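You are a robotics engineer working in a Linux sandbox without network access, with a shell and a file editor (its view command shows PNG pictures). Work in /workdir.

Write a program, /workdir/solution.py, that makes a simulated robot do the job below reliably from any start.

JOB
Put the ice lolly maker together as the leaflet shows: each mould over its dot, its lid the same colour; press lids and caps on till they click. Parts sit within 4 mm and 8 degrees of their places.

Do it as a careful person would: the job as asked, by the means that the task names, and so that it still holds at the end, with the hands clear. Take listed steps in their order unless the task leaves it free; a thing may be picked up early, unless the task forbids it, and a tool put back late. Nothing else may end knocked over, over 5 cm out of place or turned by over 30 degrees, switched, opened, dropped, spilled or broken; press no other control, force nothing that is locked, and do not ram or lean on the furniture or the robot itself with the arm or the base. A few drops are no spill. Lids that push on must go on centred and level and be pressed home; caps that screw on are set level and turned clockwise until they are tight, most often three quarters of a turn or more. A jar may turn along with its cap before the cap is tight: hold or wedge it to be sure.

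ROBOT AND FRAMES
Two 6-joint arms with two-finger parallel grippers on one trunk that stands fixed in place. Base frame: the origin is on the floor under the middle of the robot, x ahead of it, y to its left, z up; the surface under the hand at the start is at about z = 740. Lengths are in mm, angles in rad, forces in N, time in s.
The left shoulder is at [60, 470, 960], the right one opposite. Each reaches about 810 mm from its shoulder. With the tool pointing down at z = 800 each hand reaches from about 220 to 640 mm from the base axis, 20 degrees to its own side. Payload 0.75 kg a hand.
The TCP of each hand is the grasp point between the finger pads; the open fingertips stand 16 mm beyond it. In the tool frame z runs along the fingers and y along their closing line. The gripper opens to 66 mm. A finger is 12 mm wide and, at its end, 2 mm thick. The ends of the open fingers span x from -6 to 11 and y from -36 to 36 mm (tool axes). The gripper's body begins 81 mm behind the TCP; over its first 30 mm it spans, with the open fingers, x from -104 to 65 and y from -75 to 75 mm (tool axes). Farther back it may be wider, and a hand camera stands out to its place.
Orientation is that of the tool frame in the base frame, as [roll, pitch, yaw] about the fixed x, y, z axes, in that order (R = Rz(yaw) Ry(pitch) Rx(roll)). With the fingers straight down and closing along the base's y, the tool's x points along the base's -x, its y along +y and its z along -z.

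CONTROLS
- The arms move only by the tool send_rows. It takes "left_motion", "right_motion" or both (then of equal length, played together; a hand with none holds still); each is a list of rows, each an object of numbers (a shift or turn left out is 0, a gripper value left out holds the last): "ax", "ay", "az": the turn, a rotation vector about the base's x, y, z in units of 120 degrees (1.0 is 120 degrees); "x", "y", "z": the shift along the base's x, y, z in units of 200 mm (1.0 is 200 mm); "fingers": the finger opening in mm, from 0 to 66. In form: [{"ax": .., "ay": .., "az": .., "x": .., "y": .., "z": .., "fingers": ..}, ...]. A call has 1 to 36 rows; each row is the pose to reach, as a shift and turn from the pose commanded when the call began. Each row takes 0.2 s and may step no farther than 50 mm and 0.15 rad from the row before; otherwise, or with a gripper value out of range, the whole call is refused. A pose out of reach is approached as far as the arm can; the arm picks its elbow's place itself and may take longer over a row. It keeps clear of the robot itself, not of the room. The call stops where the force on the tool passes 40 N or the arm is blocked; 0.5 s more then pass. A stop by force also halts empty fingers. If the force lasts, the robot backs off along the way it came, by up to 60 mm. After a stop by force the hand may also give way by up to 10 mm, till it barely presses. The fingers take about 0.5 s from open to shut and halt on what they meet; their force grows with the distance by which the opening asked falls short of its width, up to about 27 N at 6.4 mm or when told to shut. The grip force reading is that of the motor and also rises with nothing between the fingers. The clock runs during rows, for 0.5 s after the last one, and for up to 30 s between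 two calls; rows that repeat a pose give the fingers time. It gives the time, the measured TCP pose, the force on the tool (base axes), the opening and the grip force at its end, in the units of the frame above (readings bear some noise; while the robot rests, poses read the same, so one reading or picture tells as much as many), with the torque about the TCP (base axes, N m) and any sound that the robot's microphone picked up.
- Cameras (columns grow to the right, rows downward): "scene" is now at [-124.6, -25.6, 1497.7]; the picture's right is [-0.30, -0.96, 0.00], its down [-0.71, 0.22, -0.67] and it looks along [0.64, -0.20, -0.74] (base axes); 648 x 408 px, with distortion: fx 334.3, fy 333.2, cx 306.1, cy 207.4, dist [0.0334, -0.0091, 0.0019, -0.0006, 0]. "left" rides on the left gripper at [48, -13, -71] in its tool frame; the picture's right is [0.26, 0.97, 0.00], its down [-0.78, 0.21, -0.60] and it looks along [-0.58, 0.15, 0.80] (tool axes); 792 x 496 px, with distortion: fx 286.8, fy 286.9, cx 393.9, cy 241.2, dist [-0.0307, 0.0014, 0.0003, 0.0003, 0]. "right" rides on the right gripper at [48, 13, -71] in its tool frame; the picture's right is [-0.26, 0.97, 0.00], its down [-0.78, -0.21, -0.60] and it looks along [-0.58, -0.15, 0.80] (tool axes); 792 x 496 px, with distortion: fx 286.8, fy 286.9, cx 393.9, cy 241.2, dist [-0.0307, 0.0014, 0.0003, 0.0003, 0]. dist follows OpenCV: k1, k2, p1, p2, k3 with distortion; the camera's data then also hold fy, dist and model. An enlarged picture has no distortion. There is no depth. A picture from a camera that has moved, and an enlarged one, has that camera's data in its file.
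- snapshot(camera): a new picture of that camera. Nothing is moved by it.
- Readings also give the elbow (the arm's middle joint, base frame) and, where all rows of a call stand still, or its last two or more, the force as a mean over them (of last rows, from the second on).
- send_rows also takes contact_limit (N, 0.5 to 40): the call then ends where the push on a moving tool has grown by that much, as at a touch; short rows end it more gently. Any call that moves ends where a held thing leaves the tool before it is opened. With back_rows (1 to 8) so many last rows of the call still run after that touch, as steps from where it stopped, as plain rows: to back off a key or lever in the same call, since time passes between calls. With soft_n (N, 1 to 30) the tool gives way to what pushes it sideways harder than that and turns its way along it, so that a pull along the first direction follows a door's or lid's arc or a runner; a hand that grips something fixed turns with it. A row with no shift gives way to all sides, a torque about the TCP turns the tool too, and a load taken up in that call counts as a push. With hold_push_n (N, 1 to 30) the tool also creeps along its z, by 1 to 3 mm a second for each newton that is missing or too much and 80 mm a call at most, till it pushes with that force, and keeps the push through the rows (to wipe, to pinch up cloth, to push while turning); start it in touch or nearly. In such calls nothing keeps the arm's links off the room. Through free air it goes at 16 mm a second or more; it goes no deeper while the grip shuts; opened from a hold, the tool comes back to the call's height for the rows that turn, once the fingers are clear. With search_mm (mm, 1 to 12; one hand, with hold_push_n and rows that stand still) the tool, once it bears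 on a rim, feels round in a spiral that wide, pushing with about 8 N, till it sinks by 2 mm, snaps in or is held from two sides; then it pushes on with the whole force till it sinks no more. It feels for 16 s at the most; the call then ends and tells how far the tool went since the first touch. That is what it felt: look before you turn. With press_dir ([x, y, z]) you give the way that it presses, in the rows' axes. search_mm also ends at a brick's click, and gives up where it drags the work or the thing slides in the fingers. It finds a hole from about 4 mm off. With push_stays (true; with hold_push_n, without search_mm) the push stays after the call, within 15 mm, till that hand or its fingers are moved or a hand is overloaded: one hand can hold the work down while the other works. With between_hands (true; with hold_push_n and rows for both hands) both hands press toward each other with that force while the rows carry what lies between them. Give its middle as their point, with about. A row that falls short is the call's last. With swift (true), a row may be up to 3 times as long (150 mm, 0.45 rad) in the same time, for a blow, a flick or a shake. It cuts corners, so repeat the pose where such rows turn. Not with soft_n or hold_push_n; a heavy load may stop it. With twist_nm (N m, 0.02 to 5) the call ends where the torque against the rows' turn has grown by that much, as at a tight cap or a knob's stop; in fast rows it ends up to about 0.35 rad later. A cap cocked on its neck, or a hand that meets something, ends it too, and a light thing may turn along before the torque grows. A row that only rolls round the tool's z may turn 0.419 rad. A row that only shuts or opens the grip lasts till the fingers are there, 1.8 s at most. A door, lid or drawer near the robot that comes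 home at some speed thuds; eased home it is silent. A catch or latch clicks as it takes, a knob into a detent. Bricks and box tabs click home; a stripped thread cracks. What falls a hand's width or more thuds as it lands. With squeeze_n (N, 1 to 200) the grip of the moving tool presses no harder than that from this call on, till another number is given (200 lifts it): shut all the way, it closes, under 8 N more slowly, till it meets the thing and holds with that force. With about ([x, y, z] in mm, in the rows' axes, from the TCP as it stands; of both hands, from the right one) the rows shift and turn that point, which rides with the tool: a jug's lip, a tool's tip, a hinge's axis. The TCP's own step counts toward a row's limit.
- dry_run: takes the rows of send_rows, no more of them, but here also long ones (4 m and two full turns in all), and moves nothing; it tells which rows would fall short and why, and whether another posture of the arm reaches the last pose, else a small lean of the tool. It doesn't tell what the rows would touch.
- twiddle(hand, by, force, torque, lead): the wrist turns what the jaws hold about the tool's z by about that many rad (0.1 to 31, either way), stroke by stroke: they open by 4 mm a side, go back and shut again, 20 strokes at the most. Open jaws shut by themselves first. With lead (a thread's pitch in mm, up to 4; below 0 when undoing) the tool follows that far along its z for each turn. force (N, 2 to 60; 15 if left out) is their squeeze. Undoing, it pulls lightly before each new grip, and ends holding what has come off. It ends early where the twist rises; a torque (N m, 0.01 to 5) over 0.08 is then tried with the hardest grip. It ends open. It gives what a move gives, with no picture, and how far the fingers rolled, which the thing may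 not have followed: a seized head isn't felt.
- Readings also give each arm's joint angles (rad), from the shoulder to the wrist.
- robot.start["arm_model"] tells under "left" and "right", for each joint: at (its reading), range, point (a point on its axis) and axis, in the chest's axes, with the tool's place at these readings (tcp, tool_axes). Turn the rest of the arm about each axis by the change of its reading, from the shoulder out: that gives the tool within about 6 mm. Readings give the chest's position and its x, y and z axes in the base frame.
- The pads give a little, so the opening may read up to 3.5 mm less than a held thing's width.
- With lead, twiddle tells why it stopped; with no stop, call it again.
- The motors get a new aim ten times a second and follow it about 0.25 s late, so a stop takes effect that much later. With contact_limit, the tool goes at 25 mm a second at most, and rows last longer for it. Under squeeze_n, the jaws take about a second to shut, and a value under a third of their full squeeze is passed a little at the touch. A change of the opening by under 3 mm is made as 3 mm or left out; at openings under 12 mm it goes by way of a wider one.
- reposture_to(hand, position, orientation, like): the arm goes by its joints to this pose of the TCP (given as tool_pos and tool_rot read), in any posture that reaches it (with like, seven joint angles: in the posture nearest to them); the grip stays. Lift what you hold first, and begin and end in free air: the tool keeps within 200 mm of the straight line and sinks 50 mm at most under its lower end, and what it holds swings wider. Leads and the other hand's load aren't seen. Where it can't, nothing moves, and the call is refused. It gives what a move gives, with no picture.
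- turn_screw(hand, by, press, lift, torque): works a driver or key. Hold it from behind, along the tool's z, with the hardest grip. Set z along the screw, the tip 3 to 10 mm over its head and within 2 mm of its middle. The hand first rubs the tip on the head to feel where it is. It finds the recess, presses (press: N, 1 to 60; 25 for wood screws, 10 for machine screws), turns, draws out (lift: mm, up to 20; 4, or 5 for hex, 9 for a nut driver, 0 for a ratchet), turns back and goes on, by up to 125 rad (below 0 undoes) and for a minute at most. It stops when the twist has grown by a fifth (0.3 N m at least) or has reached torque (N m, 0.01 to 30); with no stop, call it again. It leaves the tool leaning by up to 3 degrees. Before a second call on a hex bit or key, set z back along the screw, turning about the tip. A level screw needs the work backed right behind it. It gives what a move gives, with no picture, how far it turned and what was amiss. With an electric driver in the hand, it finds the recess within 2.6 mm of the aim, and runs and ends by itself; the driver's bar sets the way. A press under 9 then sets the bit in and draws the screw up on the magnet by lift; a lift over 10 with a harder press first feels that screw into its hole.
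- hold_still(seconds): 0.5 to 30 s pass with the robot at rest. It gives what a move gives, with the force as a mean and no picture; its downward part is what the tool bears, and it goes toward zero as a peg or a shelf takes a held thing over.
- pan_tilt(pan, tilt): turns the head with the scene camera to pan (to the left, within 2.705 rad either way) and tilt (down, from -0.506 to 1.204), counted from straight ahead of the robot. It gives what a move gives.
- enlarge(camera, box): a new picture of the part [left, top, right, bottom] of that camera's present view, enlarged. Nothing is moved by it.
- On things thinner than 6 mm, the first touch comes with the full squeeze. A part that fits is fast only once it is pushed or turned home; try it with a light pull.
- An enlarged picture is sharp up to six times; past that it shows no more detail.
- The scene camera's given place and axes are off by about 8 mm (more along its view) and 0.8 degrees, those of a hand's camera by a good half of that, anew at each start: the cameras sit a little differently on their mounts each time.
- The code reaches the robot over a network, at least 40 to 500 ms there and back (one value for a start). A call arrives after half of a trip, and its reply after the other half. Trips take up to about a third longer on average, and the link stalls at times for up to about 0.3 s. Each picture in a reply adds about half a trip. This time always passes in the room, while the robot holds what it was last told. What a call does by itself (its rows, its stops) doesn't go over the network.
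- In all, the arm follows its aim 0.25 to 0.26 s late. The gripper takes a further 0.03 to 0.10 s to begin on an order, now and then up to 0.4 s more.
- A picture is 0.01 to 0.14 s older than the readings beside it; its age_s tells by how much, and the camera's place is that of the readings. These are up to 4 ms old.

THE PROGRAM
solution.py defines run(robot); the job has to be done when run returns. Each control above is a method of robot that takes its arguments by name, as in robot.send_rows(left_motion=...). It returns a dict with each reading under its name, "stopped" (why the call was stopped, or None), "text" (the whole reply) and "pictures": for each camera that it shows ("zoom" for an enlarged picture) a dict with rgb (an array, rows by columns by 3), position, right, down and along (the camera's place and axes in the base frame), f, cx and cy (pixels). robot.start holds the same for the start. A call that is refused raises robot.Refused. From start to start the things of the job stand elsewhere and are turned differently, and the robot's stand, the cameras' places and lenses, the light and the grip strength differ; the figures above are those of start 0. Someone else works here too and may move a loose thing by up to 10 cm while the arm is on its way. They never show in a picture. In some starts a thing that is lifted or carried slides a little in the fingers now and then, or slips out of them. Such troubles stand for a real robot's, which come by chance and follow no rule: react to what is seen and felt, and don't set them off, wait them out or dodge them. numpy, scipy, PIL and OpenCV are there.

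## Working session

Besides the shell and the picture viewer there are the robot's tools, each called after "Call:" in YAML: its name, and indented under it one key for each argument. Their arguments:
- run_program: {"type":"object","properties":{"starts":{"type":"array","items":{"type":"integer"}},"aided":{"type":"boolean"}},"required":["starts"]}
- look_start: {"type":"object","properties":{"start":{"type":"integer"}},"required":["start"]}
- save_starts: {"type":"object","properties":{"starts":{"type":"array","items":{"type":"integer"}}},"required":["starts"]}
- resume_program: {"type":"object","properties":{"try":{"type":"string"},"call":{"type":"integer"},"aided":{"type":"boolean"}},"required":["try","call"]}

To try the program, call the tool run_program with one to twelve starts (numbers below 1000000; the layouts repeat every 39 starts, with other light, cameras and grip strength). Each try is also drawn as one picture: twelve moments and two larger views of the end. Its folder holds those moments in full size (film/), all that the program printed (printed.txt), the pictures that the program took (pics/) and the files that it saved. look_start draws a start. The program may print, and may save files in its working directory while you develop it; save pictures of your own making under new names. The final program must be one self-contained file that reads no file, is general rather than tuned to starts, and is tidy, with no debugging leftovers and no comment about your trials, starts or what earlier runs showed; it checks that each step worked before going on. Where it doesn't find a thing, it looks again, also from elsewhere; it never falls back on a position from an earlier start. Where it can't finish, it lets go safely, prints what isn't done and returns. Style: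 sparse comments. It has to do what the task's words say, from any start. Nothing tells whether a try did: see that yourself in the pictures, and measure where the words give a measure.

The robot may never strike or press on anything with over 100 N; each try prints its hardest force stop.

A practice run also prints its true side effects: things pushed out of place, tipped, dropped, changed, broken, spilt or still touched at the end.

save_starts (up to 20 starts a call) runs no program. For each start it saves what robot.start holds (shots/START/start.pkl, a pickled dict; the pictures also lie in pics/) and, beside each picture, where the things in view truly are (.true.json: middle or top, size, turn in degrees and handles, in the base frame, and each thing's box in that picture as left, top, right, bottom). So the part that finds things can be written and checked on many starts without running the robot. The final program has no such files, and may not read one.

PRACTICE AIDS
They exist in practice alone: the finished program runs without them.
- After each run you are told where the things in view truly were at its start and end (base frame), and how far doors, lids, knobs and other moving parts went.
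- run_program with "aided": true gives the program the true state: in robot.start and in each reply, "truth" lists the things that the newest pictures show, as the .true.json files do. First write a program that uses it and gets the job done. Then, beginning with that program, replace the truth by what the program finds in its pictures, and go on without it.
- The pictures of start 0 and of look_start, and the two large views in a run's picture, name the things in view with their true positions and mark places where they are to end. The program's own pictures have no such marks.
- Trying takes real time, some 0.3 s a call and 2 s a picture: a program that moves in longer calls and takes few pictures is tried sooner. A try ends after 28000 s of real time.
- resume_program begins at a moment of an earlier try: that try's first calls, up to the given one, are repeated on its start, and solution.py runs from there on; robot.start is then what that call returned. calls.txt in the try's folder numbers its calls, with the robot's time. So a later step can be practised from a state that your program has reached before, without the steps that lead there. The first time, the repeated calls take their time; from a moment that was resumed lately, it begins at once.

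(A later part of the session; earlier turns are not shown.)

```bash
cd /workdir && cat src/c_rig.py src/d_plan.py
```

```text
# ---------------------------------------------------------------- the robot

def tool_axes(azimuth, tilt, roll=0.0):
    """Fingers down, their tips leaning toward the azimuth; the camera is on the near side."""
    turns = np.stack(np.broadcast_arrays(azimuth, np.pi - np.asarray(tilt), roll), -1)
    return Rotation.from_euler("ZYX", turns).as_matrix()


def raised(T, height):
    T = np.array(T)
    T[..., 2, 3] += height
    return T


def between(A, B, t):
    return nudge(A, t * np.r_[B[:3, 3] - A[:3, 3], rotvec(B[:3, :3] @ A[:3, :3].T)])


def gap(A, B):
    return norm(A[:3, 3] - B[:3, 3]), norm(rotvec(A[:3, :3] @ B[:3, :3].T))


def eased(path):
    """The path without its start, slowing down toward its end."""
    while len(path) > 2 and norm(path[-1] - path[-2]) < 1e-4:
        path = path[:-1]
    last = path[-1] - path[-2]
    return path[1:-1] + [path[-1] - share * last for share in ((0.4, 0.12, 0) if norm(last) > 0.02 else (0,))]


class Rig:
    """Moves the arms to true poses and takes the pictures."""

    def __init__(self, robot, world):
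        self.robot, self.world = robot, world
        self.read(robot.start)
        for arm in world.arms:
            mount = inverse(arm.chain(arm.q)[0]) @ camera_pose(robot.start["pictures"][arm.name])
            world.put(arm.camera, arm, mount, [4.5, 4, 5], 0.008)

    def read(self, reply):
        for arm in self.world.arms:
            R = Rotation.from_euler("xyz", reply[arm.name + "_tool_rot"]).as_matrix()
            self.world.moved(arm, arm.angles(pose(reply[arm.name + "_tool_pos"], R)))
            arm.opening = float(reply[arm.name + "_opening"])
            arm.force = np.array(reply[arm.name + "_ft_force"], float)
        self.reply = reply

    def readings_for(self, arm, T):
        return arm.readings_for(T, self.world.x[arm.index])

    def send(self, arm, aims, fingers=None, **options):
        """Gives the motors these aims in turn. False if the arm didn't get through them."""
        last = origin = arm.chain(arm.q + arm.slack)[0]
        poses = []
        for aim in aims:
            T = arm.chain(aim)[0]
            shift, turn = gap(T, last)
            count = int(max(shift / 45, turn / 0.14)) + 1
            poses += [between(last, T, (k + 1) / count) for k in range(count)]
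            last = T
        poses.append(last)
        for first in range(0, len(poses), 36):
            rows = []
            for T in poses[first:first + 36]:
                step = np.r_[(T[:3, 3] - origin[:3, 3]) / 200, rotvec(T[:3, :3] @ origin[:3, :3].T) / (120 * DEG)]
                rows.append(dict(zip(("x", "y", "z", "ax", "ay", "az"), step.tolist())))
                if fingers is not None:
                    rows[-1]["fingers"] = float(fingers)
            origin = T
            self.read(self.robot.send_rows(**{arm.name + "_motion": rows}, **options))
            if self.reply["stopped"] or "out of reach" in self.reply["text"]:
                arm.slack, arm.bend = arm.SAG, np.zeros(6)
                return False
        arm.slack = aims[-1] - arm.q
        return True

    def follow(self, arm, path, bend=None, **options):
        """Leads the joints along the path, taking up their play wherever one reverses.

        With a bend the hand may be in touch, and the aims lie that much beyond the path.
        """
        before = slack = np.clip(arm.slack - arm.bend, -arm.play, arm.play)
        arm.bend = np.zeros(6) if bend is None else bend
        start, q, run, aims = arm.q, arm.q, np.zeros(6), []
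        for goal in path:
            step = np.where(np.abs(goal - q) > arm.STILL, goal - q, 0)
            slack = np.where(step == 0, slack * arm.EASE, np.sign(step) * arm.play)
            run = np.where(run * step < 0, step, run + step)
            q = q + step
            aims.append(q + slack + arm.bend)
        if not self.send(arm, aims, **options):
            return False
        if bend is None:
            near = np.abs(q - start).max() < 0.12
            swing = np.abs(slack - before) / arm.play
            learn = (swing > 1.5) & near & (np.abs(run) > 0.002)
            over = (arm.q - q) * np.sign(slack) / 2
            arm.play = np.clip(arm.play - 0.12 * over * learn, 0.5 * arm.PLAY, 1.5 * arm.PLAY)
            slid = (np.abs(run) > 0.002) & ((arm.q - q + run) * np.sign(run) > 0.0015)
            expected = np.where(slid, np.sign(run) * arm.play, np.clip(arm.slack, -arm.play, arm.play))
            arm.slack = arm.slack + (arm.TRUST if near else 0.8) * (expected - arm.slack)
        return True

    def creep(self, arm, goal, point, push=None):
        """A short move of a point of the tool. The elbow rests if a slight lean makes up for it."""
        T, J = self.world.frame(arm)
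        J, tip = J[:, arm.index][:, :6], apply(T, point)
        A = np.r_[J[:3] + np.cross(J[3:].T, tip).T, 40 * J[3:]]
        miss = np.r_[apply(goal, point) - tip, 40 * rotvec(goal[:3, :3] @ T[:3, :3].T)]
        step = np.linalg.lstsq(A * [1, 1, 0, 1, 1, 1], miss, rcond=None)[0]
        if norm(A @ step - miss) > 40 * 1.1 * DEG:
            step = np.linalg.solve(A, miss)
        return self.follow(arm, [arm.q + step], None if push is None else -push * A[2] / arm.STIFFNESS)

    def straight(self, arm, start, goals, step=28.0):
        """Joint angles along straight lines through these true tool poses."""
        path = []
        for a, b in zip([start] + goals, goals):
            shift, turn = gap(a, b)
            count = int(max(shift, turn * 250) / step) + 1
            path += [self.readings_for(arm, between(a, b, (k + 1) / count)) for k in range(count)]
        return path

    def jointwise(self, arm, start, goal, floor):
        """Joint angles from start to a true pose, with the tool no lower than the floor."""
        end = self.readings_for(arm, goal)
        path = []
        for q in np.linspace(start, end, int(norm((end - start) * [13, 13, 11, 7, 8, 7])) + 2)[1:-1]:
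            T = arm.true_pose(q, self.world.x[arm.index])[0]
            q = self.readings_for(arm, raised(T, max(0.0, floor - T[2, 3])))
            path.append(np.clip(q, arm.LOW - 0.1, arm.HIGH + 0.04))
        return path + [end]

    def line(self, arm, goals, step=28.0, **options):
        return self.follow(arm, eased([arm.q] + self.straight(arm, self.world.pose(arm), goals, step)), **options)

    def grip(self, arm, opening, **options):
        return self.send(arm, [arm.q + arm.slack] * 2, fingers=opening, **options)

    def hand_view(self, arm):
        picture = self.robot.snapshot(camera=arm.name)["pictures"][arm.name]
        self.world.moved(arm, arm.angles(camera_pose(picture) @ inverse(arm.camera.T)))
        return View(picture, arm.camera)

    def aim_head(self):
        self.read(self.robot.pan_tilt(pan=0.0, tilt=0.93))
        self.overview = View(self.robot.snapshot(camera="scene")["pictures"]["scene"], self.world.head)
        self.world.put(self.world.head, None, self.overview.T, 8, 0.014)

    def head_view(self, points, focal):
        """Enlarged pictures of the scene camera that cover these points, joined into one."""
        wide = self.overview
        wide.T = self.world.pose(self.world.head)
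        limit = np.array(wide.free.shape[::-1])
        size = np.ceil(limit * max(wide.f[0] / focal, 1 / 6))
        uv = np.clip(wide.project(np.array(points, float)), 0, limit)
        counts = np.ceil(np.ptp(uv, axis=0) / (0.94 * size)).clip(1).astype(int)
        middle, tiles = (uv.min(0) + uv.max(0)) / 2, []
        for place in itertools.product(*map(range, counts)):
            corner = np.clip(middle + (place - (counts - 1) / 2) * 0.92 * size - size / 2, 0, limit - size).round()
            box = np.r_[corner, corner + size].astype(int).tolist()
            tiles.append(self.robot.enlarge(camera="scene", box=box)["pictures"]["zoom"])
        f = tiles[0]["f"]
        low = np.min([np.array([-t["cx"], -t["cy"]]) * f / t["f"] for t in tiles], axis=0)
        high = np.max([(t["rgb"].shape[1::-1] - np.array([t["cx"], t["cy"]])) * f / t["f"] for t in tiles], axis=0)
        whole = np.zeros((*(high - low).round().astype(int)[::-1], 3), np.uint8)
        for t in tiles:
            k = f / t["f"]
            M = np.array([[k, 0, -k * t["cx"] - low[0]], [0, k, -k * t["cy"] - low[1]]])
            cv2.warpAffine(np.ascontiguousarray(t["rgb"]), M, whole.shape[1::-1], whole, borderMode=cv2.BORDER_TRANSPARENT)
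        return View(dict(tiles[0], rgb=whole, cx=-low[0], cy=-low[1]), self.world.head)
# ---------------------------------------------------------------- choosing grips

# Width between the fingers, and how far they open beyond it.
WIDTH = {"post": 18.0, "cap": 22.0, "mould": 33.6, "lid": 42.0, "stick": 15.5, "plate": 56.0}
ROOM = {"post": 14.0, "cap": 14.0, "mould": 14.0, "lid": 12.0, "stick": 14.0, "plate": 10.0}
# Height in the part down to which the fingertips reach, and the lean allowed to the hand.
TIP = {"post": 50.0, "cap": 2.8, "mould": 75.3, "lid": 2.8, "stick": 82.0, "plate": -3.5}
TILT = {"post": 57, "cap": 42, "mould": 54, "lid": 42, "stick": 48, "plate": 42}
# How deep a part goes into its seat.
DEPTH = {"post": 16.0, "cap": 9.0, "mould": 70.0, "lid": 9.0, "stick": 62.0, "plate": 16.0}
AZIMUTHS = np.arange(-180, 180, 10) * DEG


def poses(p, R):
    T = np.tile(np.eye(4), (*R.shape[:-2], 1, 1))
    T[..., :3, :3], T[..., :3, 3] = R, p
    return T


TURNS = poses(0, rot(AZIMUTHS[:, None] * UP))


def hand_points(opening):
    z = np.array([16, 9, 2, -6, -15, -26, -38, -50, -62])
    x0, x1, y0, y1 = (np.interp(-z, -Fingers.SECTIONS[:, 0], Fingers.SECTIONS[:, k]) for k in range(1, 5))
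    fingers = [np.c_[x, side * (opening / 2 + y), z]
               for x in (x0, (x0 + x1) / 2, x1) for y in (y0, y1) for side in (-1, 1)]
    body = [itertools.product((-22, 22), np.linspace(-78, 78, 9), (-76, -100)),
            itertools.product((42, 65), (-25, 0, 25), (-68, -96)),
            itertools.product((-115, -70), (-21, 21), (-100, -142)),
            itertools.product((-30, 30), (-30, 30), (-130, -170, -210))]
    return np.concatenate(fingers + [list(points) for points in body])


def grips(part):
    """Poses of the tool in the part's frame, each with a cost."""
    out = []
    for tilt in np.arange(0, TILT[part.kind] + 1, 6 if part.flat else 3) * DEG:
        for roll, along in itertools.product(range(-18, 19, 6), (-96, -48, 0, 48, 96)) if part.flat else [(0, 0)]:
            R = tool_axes(0.0, tilt, roll * DEG)
            tips = np.array([along + (7 if part.kind in ("post", "stick") else 4) * np.sin(tilt), 0,
                             TIP[part.kind] + 6 * np.sin(tilt)])
            cost = (tilt / (28 * DEG)) ** 2 + (roll / 6) ** 2 + (along / 60) ** 2
            out.append((pose(tips - R @ [2.5, 0, 16], R), cost))
    return out


class Planner:
    def __init__(self, world):
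        self.world, self.back = world, 1000.0

    def clearance(self, X, skip):
        """How far these points are from the table and from the known parts."""
        room = X[..., 2] - TABLE
        for part in self.world.parts:
            if part.known and part is not skip:
                T = self.world.pose(part)
                near = np.linalg.norm(X[..., :2] - T[:2, 3], axis=-1) < part.radius + 40
                near &= X[..., 2] < T[2, 3] + part.height + 30
                room[near] = np.minimum(room[near], part.distance(apply(inverse(T), X[near])))
        return room

    def costs(self, arm, tools, part, lift):
        """What speaks against each of these tool poses; infinite where it can't be taken."""
        error = self.world.x[arm.index]
        q, above = (arm.readings_for(raised(tools, h), error) for h in (-4, lift))
        margin = np.minimum(arm.margin(q), arm.margin(above))
        cost = np.where(margin > 0, (np.maximum(0.3 - margin, 0) / 0.3) ** 2, np.inf)
        cost += 0.25 * q[:, 3] ** 2 + 0.08 * q[:, 5] ** 2 + 3 * np.maximum(0.6 - q[:, 4], 0)
        cost += 5 * np.maximum(1.25 - q[:, 2], 0) ** 2
        hand = hand_points(WIDTH[part.kind] + ROOM[part.kind])
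        some = np.isfinite(cost)
        X = hand @ tools[some, :3, :3].transpose(0, 2, 1) + tools[some, None, :3, 3]
        back = 16 - hand[:, 2]
        need, wish = 1.2 + 0.08 * back, 1.5 + 0.2 * np.minimum(back, 80)
        spare = ((self.clearance(X, part) - need) / wish).min(1)
        cost[some] += np.where(spare > 0, 2 * np.maximum(1 - spare, 0) ** 2, 30 - 30 * spare)
        # Leaflets stand behind the work.
        limit = np.maximum(self.back, tools[some, 0, 3] + 40)[:, None] + 0.25 * (X[..., 2] - TABLE)
        cost[some] += (np.maximum(X[..., 0] - limit + 15, 0).max(1) / 15) ** 2
        return cost

    def best_turn(self, arm, part, T, grip, lift):
        """The best tool pose for holding the part at T in this grip, and its cost."""
        turns = TURNS[[0, len(TURNS) // 2]] if part.flat else TURNS
        tools = T @ turns @ grip
        cost = self.costs(arm, tools, part, lift)
        return tools[cost.argmin()], cost.min()

    def carry(self, arm, part, start, goal, lifts):
        """The best grip for taking the part from start to goal: cost, and the tool's pose at the start."""
        best = (np.inf, None)
        for grip, cost in sorted(grips(part), key=lambda g: g[1]):
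            if cost < best[0]:
                tool, first = self.best_turn(arm, part, start, grip, lifts[0])
                if cost + first < best[0]:
                    best = min(best, (cost + first + self.best_turn(arm, part, goal, grip, lifts[1])[1], tool),
                               key=lambda b: b[0])
        return best
```

```bash
cd /workdir && cat src/e_job.py dev/e5.py dev/trace.py dev/rec.py dev/common.py dev/t_plan.py dev/t_leaf.py dev/play.py
```

```text
# ---------------------------------------------------------------- the job

AREA = (215, 760, -520, 400)


class Trouble(Exception):
    """A step didn't work."""


class Job:
    def __init__(self, robot):
        self.world = World()
        self.rig, self.planner = Rig(robot, self.world), Planner(self.world)

    # ---- looking

    def look(self, view, wanted=()):
        """Fits what the picture shows; gives the share found of each wanted part."""
        world, arm = self.world, view.camera.parent
        if arm and not arm.held:
            world.sight(view, arm.fingers)
        view.T = world.pose(view.camera)
        shares = {}
        for part in dict.fromkeys([world.base, *wanted, *world.parts]):
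            middle = apply(world.pose(part), UP * part.height / 2)
            if part.known and (part in wanted or view.scale(middle) < 1.1 and part is not world.rack):
                shares[part] = world.sight(view, part, 0.45 if part in wanted else 0.6)
        return shares

    def hand_look(self, arm, *wanted):
        return self.look(self.rig.hand_view(arm), wanted)

    def head_look(self, *wanted):
        points = [apply(self.world.pose(p), UP * p.height * k) for p in wanted for k in (0, 1)]
        middle = (np.min(points, 0) + np.max(points, 0)) / 2
        return self.look(self.rig.head_view([middle], 2000), wanted)

    def survey(self):
        world = self.world
        for arm in world.arms:
            self.park(arm)
        self.rig.aim_head()
        view = self.rig.head_view(list(itertools.product(AREA[:2], AREA[2:], (TABLE, TABLE + 110))), 1300)
        for _ in range(2):
            for part in world.moulds + [world.base, world.plate, world.rack] + world.lids + world.caps:
                if not part.known and world.find(view, part, AREA) and part is world.rack:
                    self.fill_rack(view)
        self.planner.back = world.pose(world.plate)[0, 3] + 60
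        return view

    def fill_rack(self, view):
        world = self.world
        T = world.pose(world.rack)
        teal = [sample(view.map("teal"), view.project(apply(T, list(itertools.product([x], (-25, 25), range(35, 90, 5))))))
                for x in (-45, 45)]
        end = 45 if teal[1].sum() > teal[0].sum() else -45
        for part, (x, y) in zip(world.posts + world.sticks, itertools.product((end, 0, -end), (-25, 25))):
            world.put(part, world.rack, pose([x, y, part.rest - TABLE]), [0.5, 0.5, 0.3], [0.015, 0.015, 0], UP * 12)
        for part in world.posts + world.sticks:
            world.sight(view, part)

    def calibrate(self, arm):
        """Looks at the base from two sides."""
        x, y = self.world.pose(self.world.base)[:2, 3]
        for azimuth, tilt, dx, dy, z in (30, 10, -100, -90, 950), (75, 25, -40, -150, 920):
            T = pose([x + dx, y + dy * arm.sign, z], tool_axes(azimuth * arm.sign * DEG, tilt * DEG))
            self.travel(arm, self.within_reach(arm, T))
            self.hand_look(arm, self.world.base)

    # ---- moving

    def within_reach(self, arm, T):
        T = T.copy()
        while self.rig.readings_for(arm, T)[2] < arm.LOW[2] - 0.06:
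            T[:2, 3] += 3 * unit(arm.shoulder[:2] - T[:2, 3])
        return T

    def hanging(self, arm):
        """How far the hand and its load reach below the tool's point."""
        if not arm.held:
            return 25.0
        return max(25.0, self.world.pose(arm)[2, 3] - self.world.pose(arm.held)[2, 3] + 20 * arm.held.flat)

    def travel(self, arm, goal, **options):
        """Up, across above everything, and down to the goal."""
        world, rig = self.world, self.rig
        tops = [world.pose(p)[2, 3] + p.height for p in world.parts if p.known and p is not arm.held]
        floor = max(tops + [TABLE + 120]) + 25 + self.hanging(arm)
        start = world.pose(arm)
        rise, fall = ([self.within_reach(arm, raised(T, h)) for h in np.linspace(0, floor - T[2, 3], 4)[1:] if h > 0]
                      for T in (start, goal))
        path = rig.straight(arm, start, rise)
        path += rig.jointwise(arm, path[-1] if path else arm.q, (fall or [goal])[-1], floor)
        path += rig.straight(arm, (fall or [goal])[-1], fall[-2::-1] + [goal])
        return rig.follow(arm, eased([arm.q] + path), **options)

    def park(self, arm):
        T = pose([260, -480 * arm.sign, 1040], tool_axes(0, 0))
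        if gap(T, self.world.pose(arm))[0] > 40:
            self.travel(arm, T)

    def settle(self, arm, goal, tolerance, point=(0, 0, 0), tries=4):
        """Moves until a point of the tool is where the goal has it."""
        for left in range(tries, -1, -1):
            miss = apply(self.world.pose(arm), point) - apply(goal, point)
            if norm(miss[:2]) < tolerance and -1.5 * tolerance < miss[2] < 2 * tolerance:
                return True
            if left and norm(miss) > 14:
                self.rig.line(arm, [goal])
            elif left:
                self.rig.creep(arm, goal, point)
        return False

    # ---- steps

    def pick(self, arm, part, tool):
        world, rig = self.world, self.rig
        self.park(world.arms[arm is world.arms[0]])
        grip = inverse(world.pose(part)) @ tool
        over = part.height - TIP[part.kind]
        self.travel(arm, self.within_reach(arm, raised(tool, over + 40)), fingers=WIDTH[part.kind] + ROOM[part.kind])
        self.hand_look(arm, part)
        rig.line(arm, [raised(self.upright(part) @ grip, over + 5)])
        self.hand_look(arm, part)
        self.settle(arm, raised(self.upright(part) @ grip, over + 2), 1.5, [0, 0, 14], 2)
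        self.settle(arm, self.upright(part) @ grip, 1.2, [0, 0, 14], 3)
        self.hand_look(arm, part)
        rig.grip(arm, 0)
        self.hold(arm, part)
        self.hand_look(arm, part)
        rig.line(arm, [self.within_reach(arm, raised(world.pose(arm), 32))])

    def upright(self, part):
        T = self.world.pose(part)
        return pose(T[:3, 3], rot(UP * heading(T)))

    def hold(self, arm, part):
        """Takes the part to be between the fingers."""
        T = self.world.relative(part, arm)
        pivot = apply(inverse(T), [2.5, 0, 12]) * [part.flat, 0, 1]
        T[1, 3] -= apply(T, pivot)[1]
        self.world.put(part, arm, T, [0.8, 0.5, 0.8], [0.03, 0.03, 0.03], pivot)
        arm.held = part

    def seat(self, part, holder, offset):
        """The pose that the part is to have."""
        world = self.world
        if part.flat:
            a, b = (apply(world.pose(post), UP * 85) for post in sorted(world.posts, key=lambda p: p.T[0, 3]))
            return pose((a + b) / 2 - UP * 13.2, rot(UP * np.arctan2(*(b - a)[1::-1])))
        mouth = apply(world.pose(holder), offset + UP * DEPTH[part.kind])
        return pose(mouth - UP * DEPTH[part.kind])

    def tool_for(self, arm, T, like):
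        """The tool pose, turned like the given one, that brings the held part to T."""
        grip = inverse(self.world.relative(arm.held, arm))
        R = like[:3, :3] @ (T @ grip)[:3, :3].T
        turn = np.arctan2(R[1, 0] - R[0, 1], R[0, 0] + R[1, 1])
        return T @ pose(R=rot(UP * (np.pi * round(turn / np.pi) if arm.held.flat else turn))) @ grip
def run(robot):
    robot=Recorder(robot);job=Job(robot);trace(job,robot);w=job.world;rig=job.rig
    try: go(robot,job,w,rig)
    except Exception: log(traceback.format_exc())
def go(robot,job,w,rig):
    job.survey()
    for arm in w.arms: job.calibrate(arm);job.park(arm)
    steps=[(w.posts[k],w.base,np.array([SOCKET_X[k],0,12.])) for k in(0,1)]+[(w.plate,w.base,None)]+[(w.caps[k],w.posts[k],UP*79) for k in (0,1)]
    steps+=[(w.moulds[k],w.plate,np.array([DOT_X[COLOURS[k]],0,-62.9])) for k in(0,1)]+[(w.lids[k],w.moulds[k],UP*78.7) for k in (0,1)]+[(w.sticks[0],w.lids[0],UP*-42.3)]
    for part,holder,off in steps:
        D=DEPTH[part.kind];goal=job.seat(part,holder,off)
        plans=[(*job.planner.carry(a,part,job.upright(part),goal,(35,D+12)),a) for a in w.arms];cost,tool,arm=min(plans,key=lambda p:p[0])
        log(part.name,arm.name,[round(float(p[0]),1) for p in plans],azt(tool),'t',robot.last.get('time_s'))
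        job.pick(arm,part,tool);log('  opening',arm.opening,'grip',rig.reply[arm.name+'_grasp_force'])
        tool,cost=job.planner.best_turn(arm,part,goal,inverse(w.relative(part,arm)),D+12);log('  place',azt(tool),round(cost,1))
        job.travel(arm,job.within_reach(arm,raised(tool,D+22)))
        w.loosen(part,1,.03,apply(inverse(part.T),[2.5,0,12]))
        hs=[holder] if not part.flat else w.posts
        job.hand_look(arm,part,*hs);job.head_look(part,*hs)
        tip=lambda:w.relative(part,arm)[:3,3]
        aim=lambda h:raised(job.tool_for(arm,job.seat(part,holder,off),tool),h)
        rig.line(arm,[aim(D+9)]);job.hand_look(arm,part,*hs);job.head_look(part,*hs)
        job.settle(arm,aim(D+4),.8,tip(),5)
        off_=lambda:apply(w.pose(arm),tip())-job.seat(part,holder,off)[:3,3]
        def state(t): log(f'  [{robot.n}]',t,'tip',off_().round(1),'rot',(rotvec(w.pose(arm)[:3,:3]@aim(0)[:3,:3].T)/DEG).round(1),'F',arm.force,'slack',(arm.slack*1e3).round(),'bend',(arm.bend*1e3).round()[[1,2,4]],arm.opening)
        push=0;top={'cap':32,'lid':32}.get(part.kind,8)
        for _ in range(25):
            h=off_()[2];step=min(5 if h>D-6 or h<10 else 12,max(h+1,1))
            rig.creep(arm,aim(h-step),tip(),push);state(f'p{push:.0f}')
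            if h-off_()[2]<.3*step:
                if push>=top: break
                push+=4
            if 'click' in rig.reply['text']: break
        job.hand_look(arm,part,*hs)
        rig.creep(arm,w.pose(arm),tip(),0);state('relax')
        rig.grip(arm,WIDTH[part.kind]+ROOM[part.kind]);state('open');arm.held=None
        if part.flat: w.put(part,w.base,pose([0,0,84]),[1,1,2],[.02,.01,.01])
        else: w.put(part,holder,pose(off),[.5,.5,2],[.025,.025,0],UP*D/2)
        rig.line(arm,[job.within_reach(arm,raised(w.pose(arm),part.height-TIP[part.kind]+15))])
        w.loosen(w.base,[2,2,0],[0,0,.01]);job.hand_look(arm,part,*hs);T=w.relative(part,part.parent);log('  result',T[:3,3],round(lean(T)/DEG,1),'base',w.pose(w.base)[:3,3],round(heading(w.pose(w.base))/DEG,1))
    job.park(arm);job.head_look(w.base,w.plate)
def trace(job,rec):
    w=job.world;L=job.look
    def look(view,wanted=()):
        ref=view.camera.parent
        before={p:(inverse(w.pose(view.camera))@w.pose(p)) for p in wanted}
        s=L(view,wanted);view.T=w.pose(view.camera)
        def shift(p):
            c=UP*p.height/2;return view.T[:3,:3]@(apply(inverse(view.T)@w.pose(p),c)-apply(before[p],c))
        log(f'  [{rec.n}] look',ref.name if ref else 'head',' '.join(f'{p.name}={s.get(p) if s.get(p) is None else round(s[p],2)} d{shift(p).round(1)} lean{lean(w.pose(p))/DEG:.1f}' for p in wanted),'|',' '.join(f'{p.name[:1]}{p.kind[:2]}:{x:.1f}' for p,x in s.items() if x is not None and p not in wanted and x<.6))
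        im=np.clip(view.image*1.15,0,255).astype(np.uint8)[...,::-1].copy();others=[(p,w.pose(p)) for p in w.parts if p.known]
        im=cv2.resize(im,None,fx=2,fy=2,interpolation=cv2.INTER_LINEAR)
        for p,x in s.items():
            if x is not None:
                for u in view.project(w.outline(view,p,[o for o in others if o[0] is not p])[0]): cv2.circle(im,tuple(int(c) for c in (u*2+.5).round()),1,(255,0,255) if x>=.5 else(0,255,255),-1)
        os.makedirs('ov',exist_ok=True);cv2.imwrite(f'ov/{rec.n:04d}.jpg',im,[1,88])
        return s
    job.look=look
    S=job.settle
    def settle(arm,goal,tol,point=(0,0,0),tries=4):
        n=rec.n;ok=S(arm,goal,tol,point,tries);log(f'  [{rec.n}] settle',ok,rec.n-n,apply(w.pose(arm),point)-apply(goal,point),f'{gap(w.pose(arm),goal)[1]/DEG:.1f}deg');return ok
    job.settle=settle
    R=job.rig.read
    def read(r):
        R(r)
        extra=[l for l in r['text'].split('\n') if l and not l.startswith(('time_s','left','right_','right joints','chest','head pan','stops so far'))]
        if r['stopped'] or extra: log(f'  [{rec.n}] !!',r['stopped'],extra)
    job.rig.read=read
def azt(T):
    z=T[:3,2];y=T[:3,1];return f'az{np.arctan2(-y[0],y[1])/DEG:.0f} tilt{np.arccos(np.clip(-z[2],-1,1))/DEG:.0f}'
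# ---- dev recorder
import pickle, time, builtins, traceback, os
np.set_printoptions(precision=2, suppress=True, linewidth=220)
_f = open("log.txt", "w")
def log(*a): builtins.print(*a, file=_f, flush=True)
class Recorder:
    def __init__(s, robot):
        s.r = robot; s.start = robot.start; s.Refused = robot.Refused; s.n = 0
        s.f = open("calls.pkl", "wb"); s.dump("start", {}, robot.start)
    def dump(s, name, k, r):
        r = dict(r)
        if r.get("pictures"):
            r["pictures"] = {c: {**{a: b for a, b in p.items() if a != "rgb"}} for c, p in r["pictures"].items()}
        pickle.dump((s.n, name, k, r), s.f); s.f.flush()
    def __getattr__(s, name):
        def call(**k):
            r = getattr(s.r, name)(**k); s.n += 1; s.dump(name, k, r); s.last = r
            return r
        return call
import sys,glob,json,pickle,os
import numpy as np, cv2
np.set_printoptions(precision=2,suppress=True,linewidth=200)
from mont import mont
def source(names=None):
    return '\n\n'.join(open(f).read() for f in sorted(glob.glob('/workdir/src/*.py')) if names is None or os.path.basename(f)[0] in names)
def loadpic(f):
    p=json.load(open(f[:-4]+'.json'));p['rgb']=cv2.imread(f)[...,::-1].copy();return p
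def overlay(v,pts,k=2,cols=None,gain=1.3):
    im=cv2.resize(np.clip(v.image*gain,0,255).astype(np.uint8),None,fx=k,fy=k,interpolation=cv2.INTER_CUBIC)
    for j,X in enumerate(pts):
        for u in v.project(X): cv2.circle(im,tuple(((u+.5)*k-.5).round().astype(int).clip(-9999,9999)),1,(cols or [(255,0,255)]*99)[j],-1)
    return im
def calls(run):
    f=open(run+'/calls.pkl','rb');out=[]
    while True:
        try: out.append(pickle.load(f))
        except EOFError: return out
class Replay:
    """Gives back a run's recorded replies."""
    class Refused(Exception): pass
    def __init__(s,run,skip=0):
        s.run=run;s.C=calls(run);s.n=0;s.files=sorted(glob.glob(run+'/pics/*.png'),key=lambda f:int(os.path.basename(f).split('_')[0]));s.k=3
        s.start=s.C[0][3]
        for c,p in s.start['pictures'].items(): p['rgb']=cv2.imread(glob.glob(f'{run}/pics/000_{c}.png')[0])[...,::-1].copy()
        s.last=s.start
    def __getattr__(s,name):
        def call(**k):
            s.n+=1
            if s.n>=len(s.C): raise KeyboardInterrupt('end of record')
            n,nm,kk,r=s.C[s.n]
            if nm!=name: raise KeyboardInterrupt(f'diverged at {n}: {nm} vs {name}')
            for c,p in (r.get('pictures') or {}).items():
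                f=s.files[s.k];s.k+=1;assert c in f,(c,f);r=dict(r,pictures={c:dict(p,rgb=cv2.imread(f)[...,::-1].copy())});s.file=f
            s.last=r;return r
        return call
from common import *
import time
exec(source('abcd'))
def azt(T):
    if T is None: return '-'
    z=T[:3,2];y=T[:3,1];return f'{np.arccos(np.clip(-z[2],-1,1))/DEG:.0f}'
def load(n):
    f=glob.glob(f'/workdir/shots/{n}/pics/*scene*.true.json')[0];t=json.load(open(f));t=t if isinstance(t,list) else t['things'];w=World();return w,t
if __name__=='__main__':
    w,t=load(0);print(t[0]);print(sorted(os.listdir('/workdir/shots')))
KIND={'lolly stand base':'base','mould plate':'plate','stand post':'post','lolly stick':'stick','post cap':'cap'}
def build(n):
    w,t=load(n);used=set()
    for a in w.arms:a.q=np.array([0,.2,1.5,0,1.4,0])
    for th in t:
        nm=th['name'];kind=KIND.get(nm) or('lid' if 'mould lid' in nm else 'mould' if 'lolly mould' in nm else None)
        if not kind: continue
        p=next(p for p in w.parts if p.kind==kind and p not in used and(p.colour not in COLOURS or p.colour in nm));used.add(p)
        w.put(p,None,pose([*th['centre'][:2],p.rest],rot(UP*th['yaw']*DEG)),1,0)
    return w
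if __name__=='__main__':
  for n in range(20):
    w=build(n);pl=Planner(w);pl.back=w.plate.T[0,3]+60;B=w.base.T;t0=time.time()
    out=f'{n} b{B[:2,3].round()} '
    def go(ps,T):
        ps=[p for p in ps if p.known and not p.fitted]
        if not ps: return ''
        c,tool,a,p=min([(*pl.carry(a,p,p.T,T,(35,DEPTH[p.kind]+12)),a,p) for a in w.arms for p in ps],key=lambda x:x[0])
        p.T=T;p.fitted=True;return f'{a.name[0]}{azt(tool)}/{c:.0f} '
    far=lambda xs,sgn:sorted(xs,key=lambda x:-sgn*apply(B,[x,0,0])[1])
    out+='P '+''.join(go(w.posts,B@pose([x,0,12])) for x in far(SOCKET_X,1))+'T '+go([w.plate],B@pose([0,0,84]))
    out+='C '+''.join(go(w.caps,B@pose([x,0,91])) for x in SOCKET_X)
    col={x:k for k,x in enumerate(DOT_X.values())}
    out+='M '+''.join(go([w.moulds[col[x]]],B@pose([x,0,21])) for x in far(col,-1))
    out+='L '+''.join(go([w.lids[col[x]]],B@pose([x,0,100])) for x in far(col,1))
    for x,k in col.items(): w.put(w.lids[k],None,B@pose([x,0,100]),1,0)
    out+='S '+''.join(go(w.sticks,B@pose([x,0,58])) for x in far(col,1))
    print(out.replace('. ',' ').replace('.]',']'))
  print(time.time()-t0)
  A=np.array([[p.T[:2,3] for p in build(n).parts if p.known] for n in range(20)]).reshape(-1,2);print(A.min(0),A.max(0))
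from t_plan import *
from scipy.optimize import least_squares
class Cam: parent=None
for f,c in(('runs/011_start0/pics/005_scene.png',[(189,47),(449,24),(447,206),(219,235)]),('runs/007_start9/pics/006_scene.png',[(194,102),(401,97),(396,236),(211,247)])):
    v=View(loadpic(f),Cam);uv=(np.array(c)+.5)/1.75-.5+[130,30]
    def res(p):
        x,y,yaw,W,H,l=p;R=rot(UP*yaw)
        X=np.array([[H*np.sin(l),W/2,H*np.cos(l)],[H*np.sin(l),-W/2,H*np.cos(l)],[0,-W/2,0],[0,W/2,0]])@R.T+[x,y,741]
        return (v.project(X)-uv).ravel()
    s=least_squares(res,[600,0,0,380,300,.3]);print(s.x,np.abs(s.fun).max(),v.f,v.eye)
    if '011' in f:
        for u in[(37,305),(60,268),(33,338),(19,377)]: print(v.hit((np.array(u))/1.75+[130,30],740))
        for top,bot in(((38,260),(43,296)),((48,224),(60,260))):
            B=v.hit(np.array(bot)/1.75+[130,30],740)[0];hs=np.arange(50,200);d=np.linalg.norm(v.project(B+hs[:,None]*UP)-(np.array(top)/1.75+[130,30]),axis=1);print(B,hs[d.argmin()])
from common import *
exec(source('abc'))
def toolpose(s,a): return pose(s[a+'_tool_pos'],Rotation.from_euler('xyz',s[a+'_tool_rot']).as_matrix())
def series(run,a):
    C=calls(run);arm=Arm(a,slice(0,24));T=toolpose(C[0][3],a);T[:3,:3]=tool_axes(0,0);out=[];q0=arm.angles(toolpose(C[0][3],a));seg=0
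    for n,name,k,r in C[1:]:
        rows=k.get(a+'_motion')
        if not rows: continue
        x=rows[-1];T=nudge(T,np.r_[[x[c]*200 for c in'xyz'],[x[c]*120*DEG for c in('ax','ay','az')]])
        q=arm.angles(toolpose(r,a))
        if r['stopped']: T=toolpose(r,a);seg+=1;q0=q;continue
        out.append((n,seg,arm.angles(T),q,q-q0,arm.load(q),len(rows),r[a+'_ft_force'][2],r['time_s'],r[a+'_ft_force']));q0=q
    return out
if __name__=='__main__':
  for a in('left','right'):
    S=series(sys.argv[1],a)
    for j in range(6):
        R=[s for s in S if s[6]<=3 and .002<abs(s[4][j])<.06 and s[7]<5.5]
        segs=sorted({s[1] for s in R});e=np.array([s[2][j]-s[3][j] for s in R])*1e3;d=np.sign([s[4][j] for s in R]);L=np.array([s[5][j] for s in R]);dq=np.array([s[4][j] for s in R])*1e3
        X=np.c_[d,dq/10,L-L.mean(),d*(abs(L)-abs(L).mean()),np.array([[s[1]==g for g in segs] for s in R])]
        c=np.linalg.lstsq(X,e,rcond=1e-3)[0];print(a,'J',j+1,len(R),'n+',(d>0).sum(),'play,lag/10,sag,fric*load,offsets',c.round(1),'res',(e-X@c).std().round(1),'load',L.mean().round(1),L.std().round(1))
```

View /workdir/start0/pics/000_scene.png

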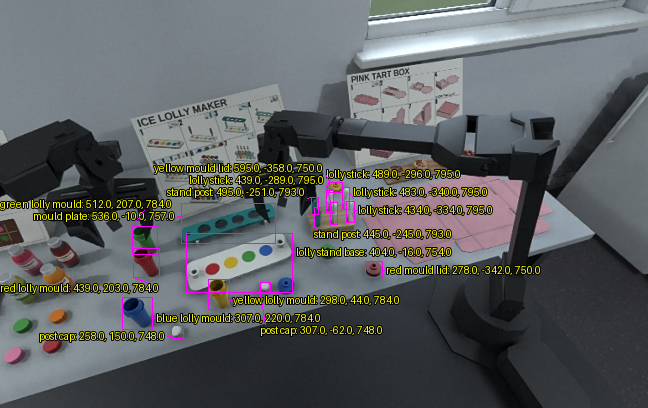

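```bash
cd /workdir && ls runs/011_start0 runs/011_start0/film && sed -n 1,75p runs/011_start0/log.txt | cut -c1-210; cat dev/t_find.py; ls shots
```

```text
runs/011_start0:
calls.pkl
calls.txt
film
film.png
log.txt
ov
pics
printed.txt
solution.py

runs/011_start0/film:
00_0s.png
01_33s.png
02_54s.png
03_93s.png
04_119s.png
05_151s.png
06_194s.png
07_244s.png
08_310s.png
09_433s.png
10_539s.png
11_637s.png
  [12] look left base=1.0 d[-15.6 -21.4   5. ] lean0.1 | 
  [14] look left base=1.0 d[6.8 0.  6.1] lean0.1 | 
  [17] look right base=1.0 d[-9.5 -5.2  4. ] lean0.1 | sst:0.6
  [19] look right base=0.99 d[-2.4  1.5 -1.3] lean0.1 | 
post right [inf, 1.7] az-87 tilt27 t 53.8
  [22] look right post=0.83 d[-3.8 -4.  -2.2] lean0.3 | sst:0.4
  [24] look right post=0.75 d[-0.1 -0.2  0. ] lean0.3 | 
  [26] settle True 2 [ 1.24 -0.71 -0.71] 0.3deg
  [27] settle True 1 [ 0.13 -0.18  1.9 ] 0.2deg
  [28] look right post=0.85 d[-0.4  0.1  0.2] lean0.3 | sst:0.6
  [30] look right post=0.77 d[ 0.1 -0.1  0. ] lean1.8 | ppo:0.5 sst:0.6
  opening 16.5 grip 26.8
  place az61 tilt25 0.2
  [34] look right post=0.91 d[-0.  -0.1 -0.2] lean4.6 base=0.99 d[ 0.  -0.5  1. ] lean0.0 | 
  [35] look head post=0.91 d[ 0.2  0.5 -0.3] lean5.2 base=0.99 d[-0.2 -0.   0.2] lean0.1 | 
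  [37] look right post=0.96 d[0. 0. 0.] lean0.2 base=1.0 d[ 0.1 -0.4 -0.1] lean0.1 | 
  [38] look head post=0.91 d[-0.   0.   0.1] lean0.2 base=0.98 d[-0.1 -0.   0.1] lean0.1 | ppl:0.6
  [43] settle True 5 [ 0.12  0.2  -0.88] 0.5deg
  [44] p0 tip [-0.7  0.1 13.9] rot [ 0.1 -0.3  0.2] F [-4.7 -8.7  5.2] slack [ 1. 19. -5.  1. -4.  4.] bend [-0. -0. -0.] 16.5
  [45] p0 tip [ 0.7  2.9 14.1] rot [ 0.9 -0.5 -0. ] F [1.8 4.  9.4] slack [-5. 26. -3.  5.  2. -3.] bend [-0. -0. -0.] 16.5
  [46] p4 tip [-3.1 -3.4  0.1] rot [-0.4  0.6 -0.2] F [-1.9 -3.9  1.6] slack [-3. 22. -8. -1. 11. -4.] bend [12.  3.  3.] 16.5
  [47] p4 tip [-1.5 -1.  -0.2] rot [ 0.  -0.1 -0.1] F [-4.1 -5.  11.8] slack [-5. 33. -1. -0. -9. -6.] bend [11.  3.  3.] 16.5
  [48] p4 tip [-1.2 -0.5 -0.3] rot [ 0.1 -0.2  0.2] F [-0.7  0.  11.3] slack [-5. 32.  1.  6. -8. -2.] bend [11.  3.  3.] 16.5
  [49] p8 tip [-1.1  0.4 -0.5] rot [ 0.6 -0.4  0.2] F [ 2.1  5.8 17.8] slack [-5. 49. -9.  4. 15. -1.] bend [23.  7.  6.] 16.5
  [50] look right post=0.57 d[ 0. -0.  0.] lean0.9 base=0.24 d[-0.  -0.   0.1] lean0.1 | 
  [51] relax tip [-1.   0.2 -0.3] rot [ 0.7 -0.3  0.4] F [4.2 8.2 6.6] slack [-2. 20. -7. -3.  5.  6.] bend [-0. -0. -0.] 16.5
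  [52] open tip [-0.7  0.1 -0.2] rot [ 0.7 -0.4  0.3] F [0.1 0.9 0.3] slack [-3. 20. -6.  0.  4.  3.] bend [-0. -0. -0.] 31.5
  [54] look right post=1.0 d[-2.2 -3.4  0.5] lean0.3 base=0.74 d[-1.4 -3.2  0. ] lean0.1 | 
  result [-115.04   -0.09   12.54] 0.4 base [401.51 -13.98 740.  ] -83.0
post right [inf, 0.0] az63 tilt0 t None
  [56] look right post=0.45 d[1.4 1.3 0.1] lean0.3 | 
  [58] look right post=0.47 d[0.4 0.1 0.2] lean0.3 | 
  [60] settle False 2 [ 1.85 -0.11  5.56] 1.1deg
  [63] settle True 3 [ 0.3  -0.3  -1.23] 0.8deg
  [64] look right post=0.57 d[-0.1  0.3  0.1] lean0.3 | 
  [66] look right post=0.59 d[0.3 0.4 0.2] lean2.5 | 
  opening 16.5 grip 27.1
  place az40 tilt2 0.0
  [69] look right post=0.85 d[-1.2 -0.8  0.1] lean2.8 base=0.97 d[ 0.2 -0.1  0.3] lean0.1 | sst:0.5
  [70] look head post=0.98 d[ 0.1  0.2 -0.6] lean2.9 base=1.0 d[ 0.   0.1 -0.1] lean0.1 | 
  [72] look right post=0.87 d[-0. -0.  0.] lean0.3 base=1.0 d[ 0.  -0.2 -0.1] lean0.1 | 
  [73] look head post=0.98 d[ 0.1  0.1 -0.1] lean0.2 base=1.0 d[ 0.1  0.  -0.1] lean0.1 | 
  [78] settle False 5 [1.01 2.25 2.03] 0.4deg
  [79] p0 tip [-0.5 -0.8 15.5] rot [-0.3  0.3  0.1] F [-8.3 -7.1  1. ] slack [-2. 14. -1. -3. -3.  4.] bend [-0. -0. -0.] 16.5
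  [80] p0 tip [-0.7 -0.9  9. ] rot [-0.5  0.5  0.2] F [-5.4 -4.1  3.7] slack [-2. 14. -1. -3. -7.  6.] bend [-0. -0.  0.] 16.5
  [81] p0 tip [0.6 0.1 4.9] rot [-0.4  0.3  0.2] F [-0.4  1.3  4.2] slack [-3. 18. -0. -2. -5.  5.] bend [-0. -0.  0.] 16.5
  [82] p0 tip [0.8 0.3 1.4] rot [-0.3  0.2  0.2] F [0.4 1.2 3.7] slack [-3. 22. -4. -2. -1.  4.] bend [-0. -0.  0.] 16.5
  [83] p0 tip [0.6 0.1 0.4] rot [-0.3  0.2  0.2] F [1.1 1.9 4.5] slack [-3. 21. -4. -2.  2.  4.] bend [-0. -0.  0.] 16.5
  [84] p0 tip [ 0.6 -0.2 -0.3] rot [-0.3  0.2  0.2] F [4.3 5.  6.1] slack [-2. 19. -4. -2.  5.  5.] bend [-0. -0.  0.] 16.5
  [85] p0 tip [ 0.6 -0.3 -0.3] rot [-0.4  0.2  0.3] F [1.3 1.7 3.4] slack [-3. 19. -2. -1.  5.  6.] bend [-0. -0.  0.] 16.5
  [86] p4 tip [ 0.5 -0.3 -0.3] rot [-0.3  0.3  0.1] F [2.  2.6 6.4] slack [-2. 27.  2.  4.  3.  4.] bend [ 9.  2. -0.] 16.5
  [87] p8 tip [ 0.4 -0.4 -0.3] rot [-0.3  0.3  0.1] F [ 3.3  2.7 13.1] slack [ 4. 36.  4.  2.  4.  5.] bend [17.  5. -0.] 16.5
  [88] look right post=0.82 d[ 0.1  0.  -0.1] lean0.3 base=0.61 d[-0.1  0.3  0.3] lean0.1 | 
  [89] relax tip [-1.2 -1.4 -0.5] rot [-0.5  0.5  0.1] F [3.1 1.8 3.3] slack [ 1. 18. -3.  3. -3. -2.] bend [-0. -0.  0.] 16.5
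  [90] open tip [-1.3 -1.6 -0.6] rot [-0.5  0.5  0.1] F [ 5.8  4.7 -0.1] slack [ 1. 18. -4.  3. -2. -2.] bend [-0. -0.  0.] 31.5
  [92] look right post=0.95 d[ 0.3 -1.   0.3] lean0.7 base=0.94 d[ 0.6 -0.7 -0.2] lean0.1 | 
  result [115.58   0.35  12.53] 0.8 base [401.6  -13.84 740.05] -82.8
plate left [2.2, 3.2] az-85 tilt18 t None
  [96] look left plate=0.93 d[ 0.9 -0.1  3.4] lean0.1 | sst:0.4
  [98] look left plate=0.94 d[-0.5  0.3  0.2] lean0.1 | sst:0.3
  [100] settle False 2 [ 0.22  2.77 -4.45] 0.6deg
  [103] settle False 3 [ 2.12 -2.39  6.73] 1.7deg
  [104] look left plate=0.96 d[-0.2  0.2 -0.3] lean0.1 | sst:0.6
  [106] look left plate=0.94 d[0.2 0.5 0.2] lean0.1 | 
  opening 55.3 grip 27.3
  place az-82 tilt19 0.1
  [109] look left plate=0.98 d[0.  0.1 0.1] lean0.6 post=None d[-0.  -0.4 -0.2] lean0.3 post=0.5 d[-0.  -0.5 -0.2] lean0.7 | 
  [110] look head plate=0.98 d[-0.2 -0.2 -0.5] lean0.5 post=0.82 d[-0.   0.3 -0.3] lean0.3 post=0.81 d[-0.   0.2 -0.3] lean0.7 | 
  [112] look left plate=0.97 d[ 0.  0. -0.] lean0.2 post=None d[-0.1 -0.1 -0.3] lean0.3 post=0.58 d[-0.2 -0.1 -0.3] lean0.7 | 
  [113] look head plate=0.96 d[-0.1 -0.1 -0.1] lean0.2 post=0.77 d[0.  0.  0.1] lean0.3 post=0.78 d[-0.   0.1  0.1] lean0.7 | 
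  [118] settle False 5 [ 0.33  0.79 -1.42] 0.5deg
  [119] p0 tip [-1.8 -1.  14. ] rot [-0.5 -0.5  0. ] F [ 0.8 -0.7  3.1] slack [ -1.  20. -11.   3.   5.   1.] bend [-0. -0. -0.] 55.3
  [120] p0 tip [0.  0.3 9.3] rot [-0.7 -0.6  0.3] F [-1.  -1.1  2.9] slack [ -4.  21. -15.   1.   8.  -2.] bend [-0. -0. -0.] 55.3
  [121] p0 tip [-0.1  0.1  4.6] rot [-0.8 -0.4  0.1] F [ 1.7 -1.3  4.1] slack [-3. 16. -6. -5. -4.  3.] bend [-0. -0. -0.] 55.3
  [122] p0 tip [-0.4  0.6  0.2] rot [-0.7 -0.5  0.2] F [1.  0.5 5.4] slack [  4.  20. -10.  -4.   0.   3.] bend [-0. -0. -0.] 55.3
from common import *
import time
exec(source('abcde'))
ims=[]
for run in sys.argv[1:]:
    r=Replay(run);job=Job(r);w=job.world;job.park=lambda a:0
    while r.C[r.n+1][1]!='pan_tilt': r.n+=1
    S=w.sight
    def sight(view,body,*a):
        s=S(view,body,*a);print('' if s is None else f'{s:.2f}',end=' ');return s
    w.sight=sight
    C=w.candidates
    def cand(v,p,a):
        t=time.time();c=C(v,p,a);print('\n',p.name,round(time.time()-t,1),[round(float(s),2) for s,T in c],end=' ');return c
    w.candidates=cand
    v=job.survey();print('\nmissing',[p.name for p in w.parts if not p.known])
    v.T=w.pose(w.head);others=[(p,w.pose(p)) for p in w.parts if p.known]
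    ims.append(overlay(v,[w.outline(v,p,[o for o in others if o[0] is not p])[0] for p in w.parts if p.known],1)[100:,250:1550])
    for p,h,off in((w.posts[0],w.base,np.array([-115,0,13.])),(w.posts[0],w.base,np.array([115,0,13.])),(w.plate,w.base,None)):
        goal=job.seat(p,h,off) if off is not None else raised(w.pose(w.base),85)
        for a in w.arms:
            t=time.time();c,T=job.planner.carry(a,p,job.upright(p),goal,(35,27));print(p.name,a.name,round(c,1),None if T is None else (np.arccos(-T[2,2])/DEG).round(),round(time.time()-t,1))
mont(ims,'v/a.png',1,.8)
0
1
10
11
12
13
14
15
16
17
18
19
2
3
4
5
6
7
8
9
```

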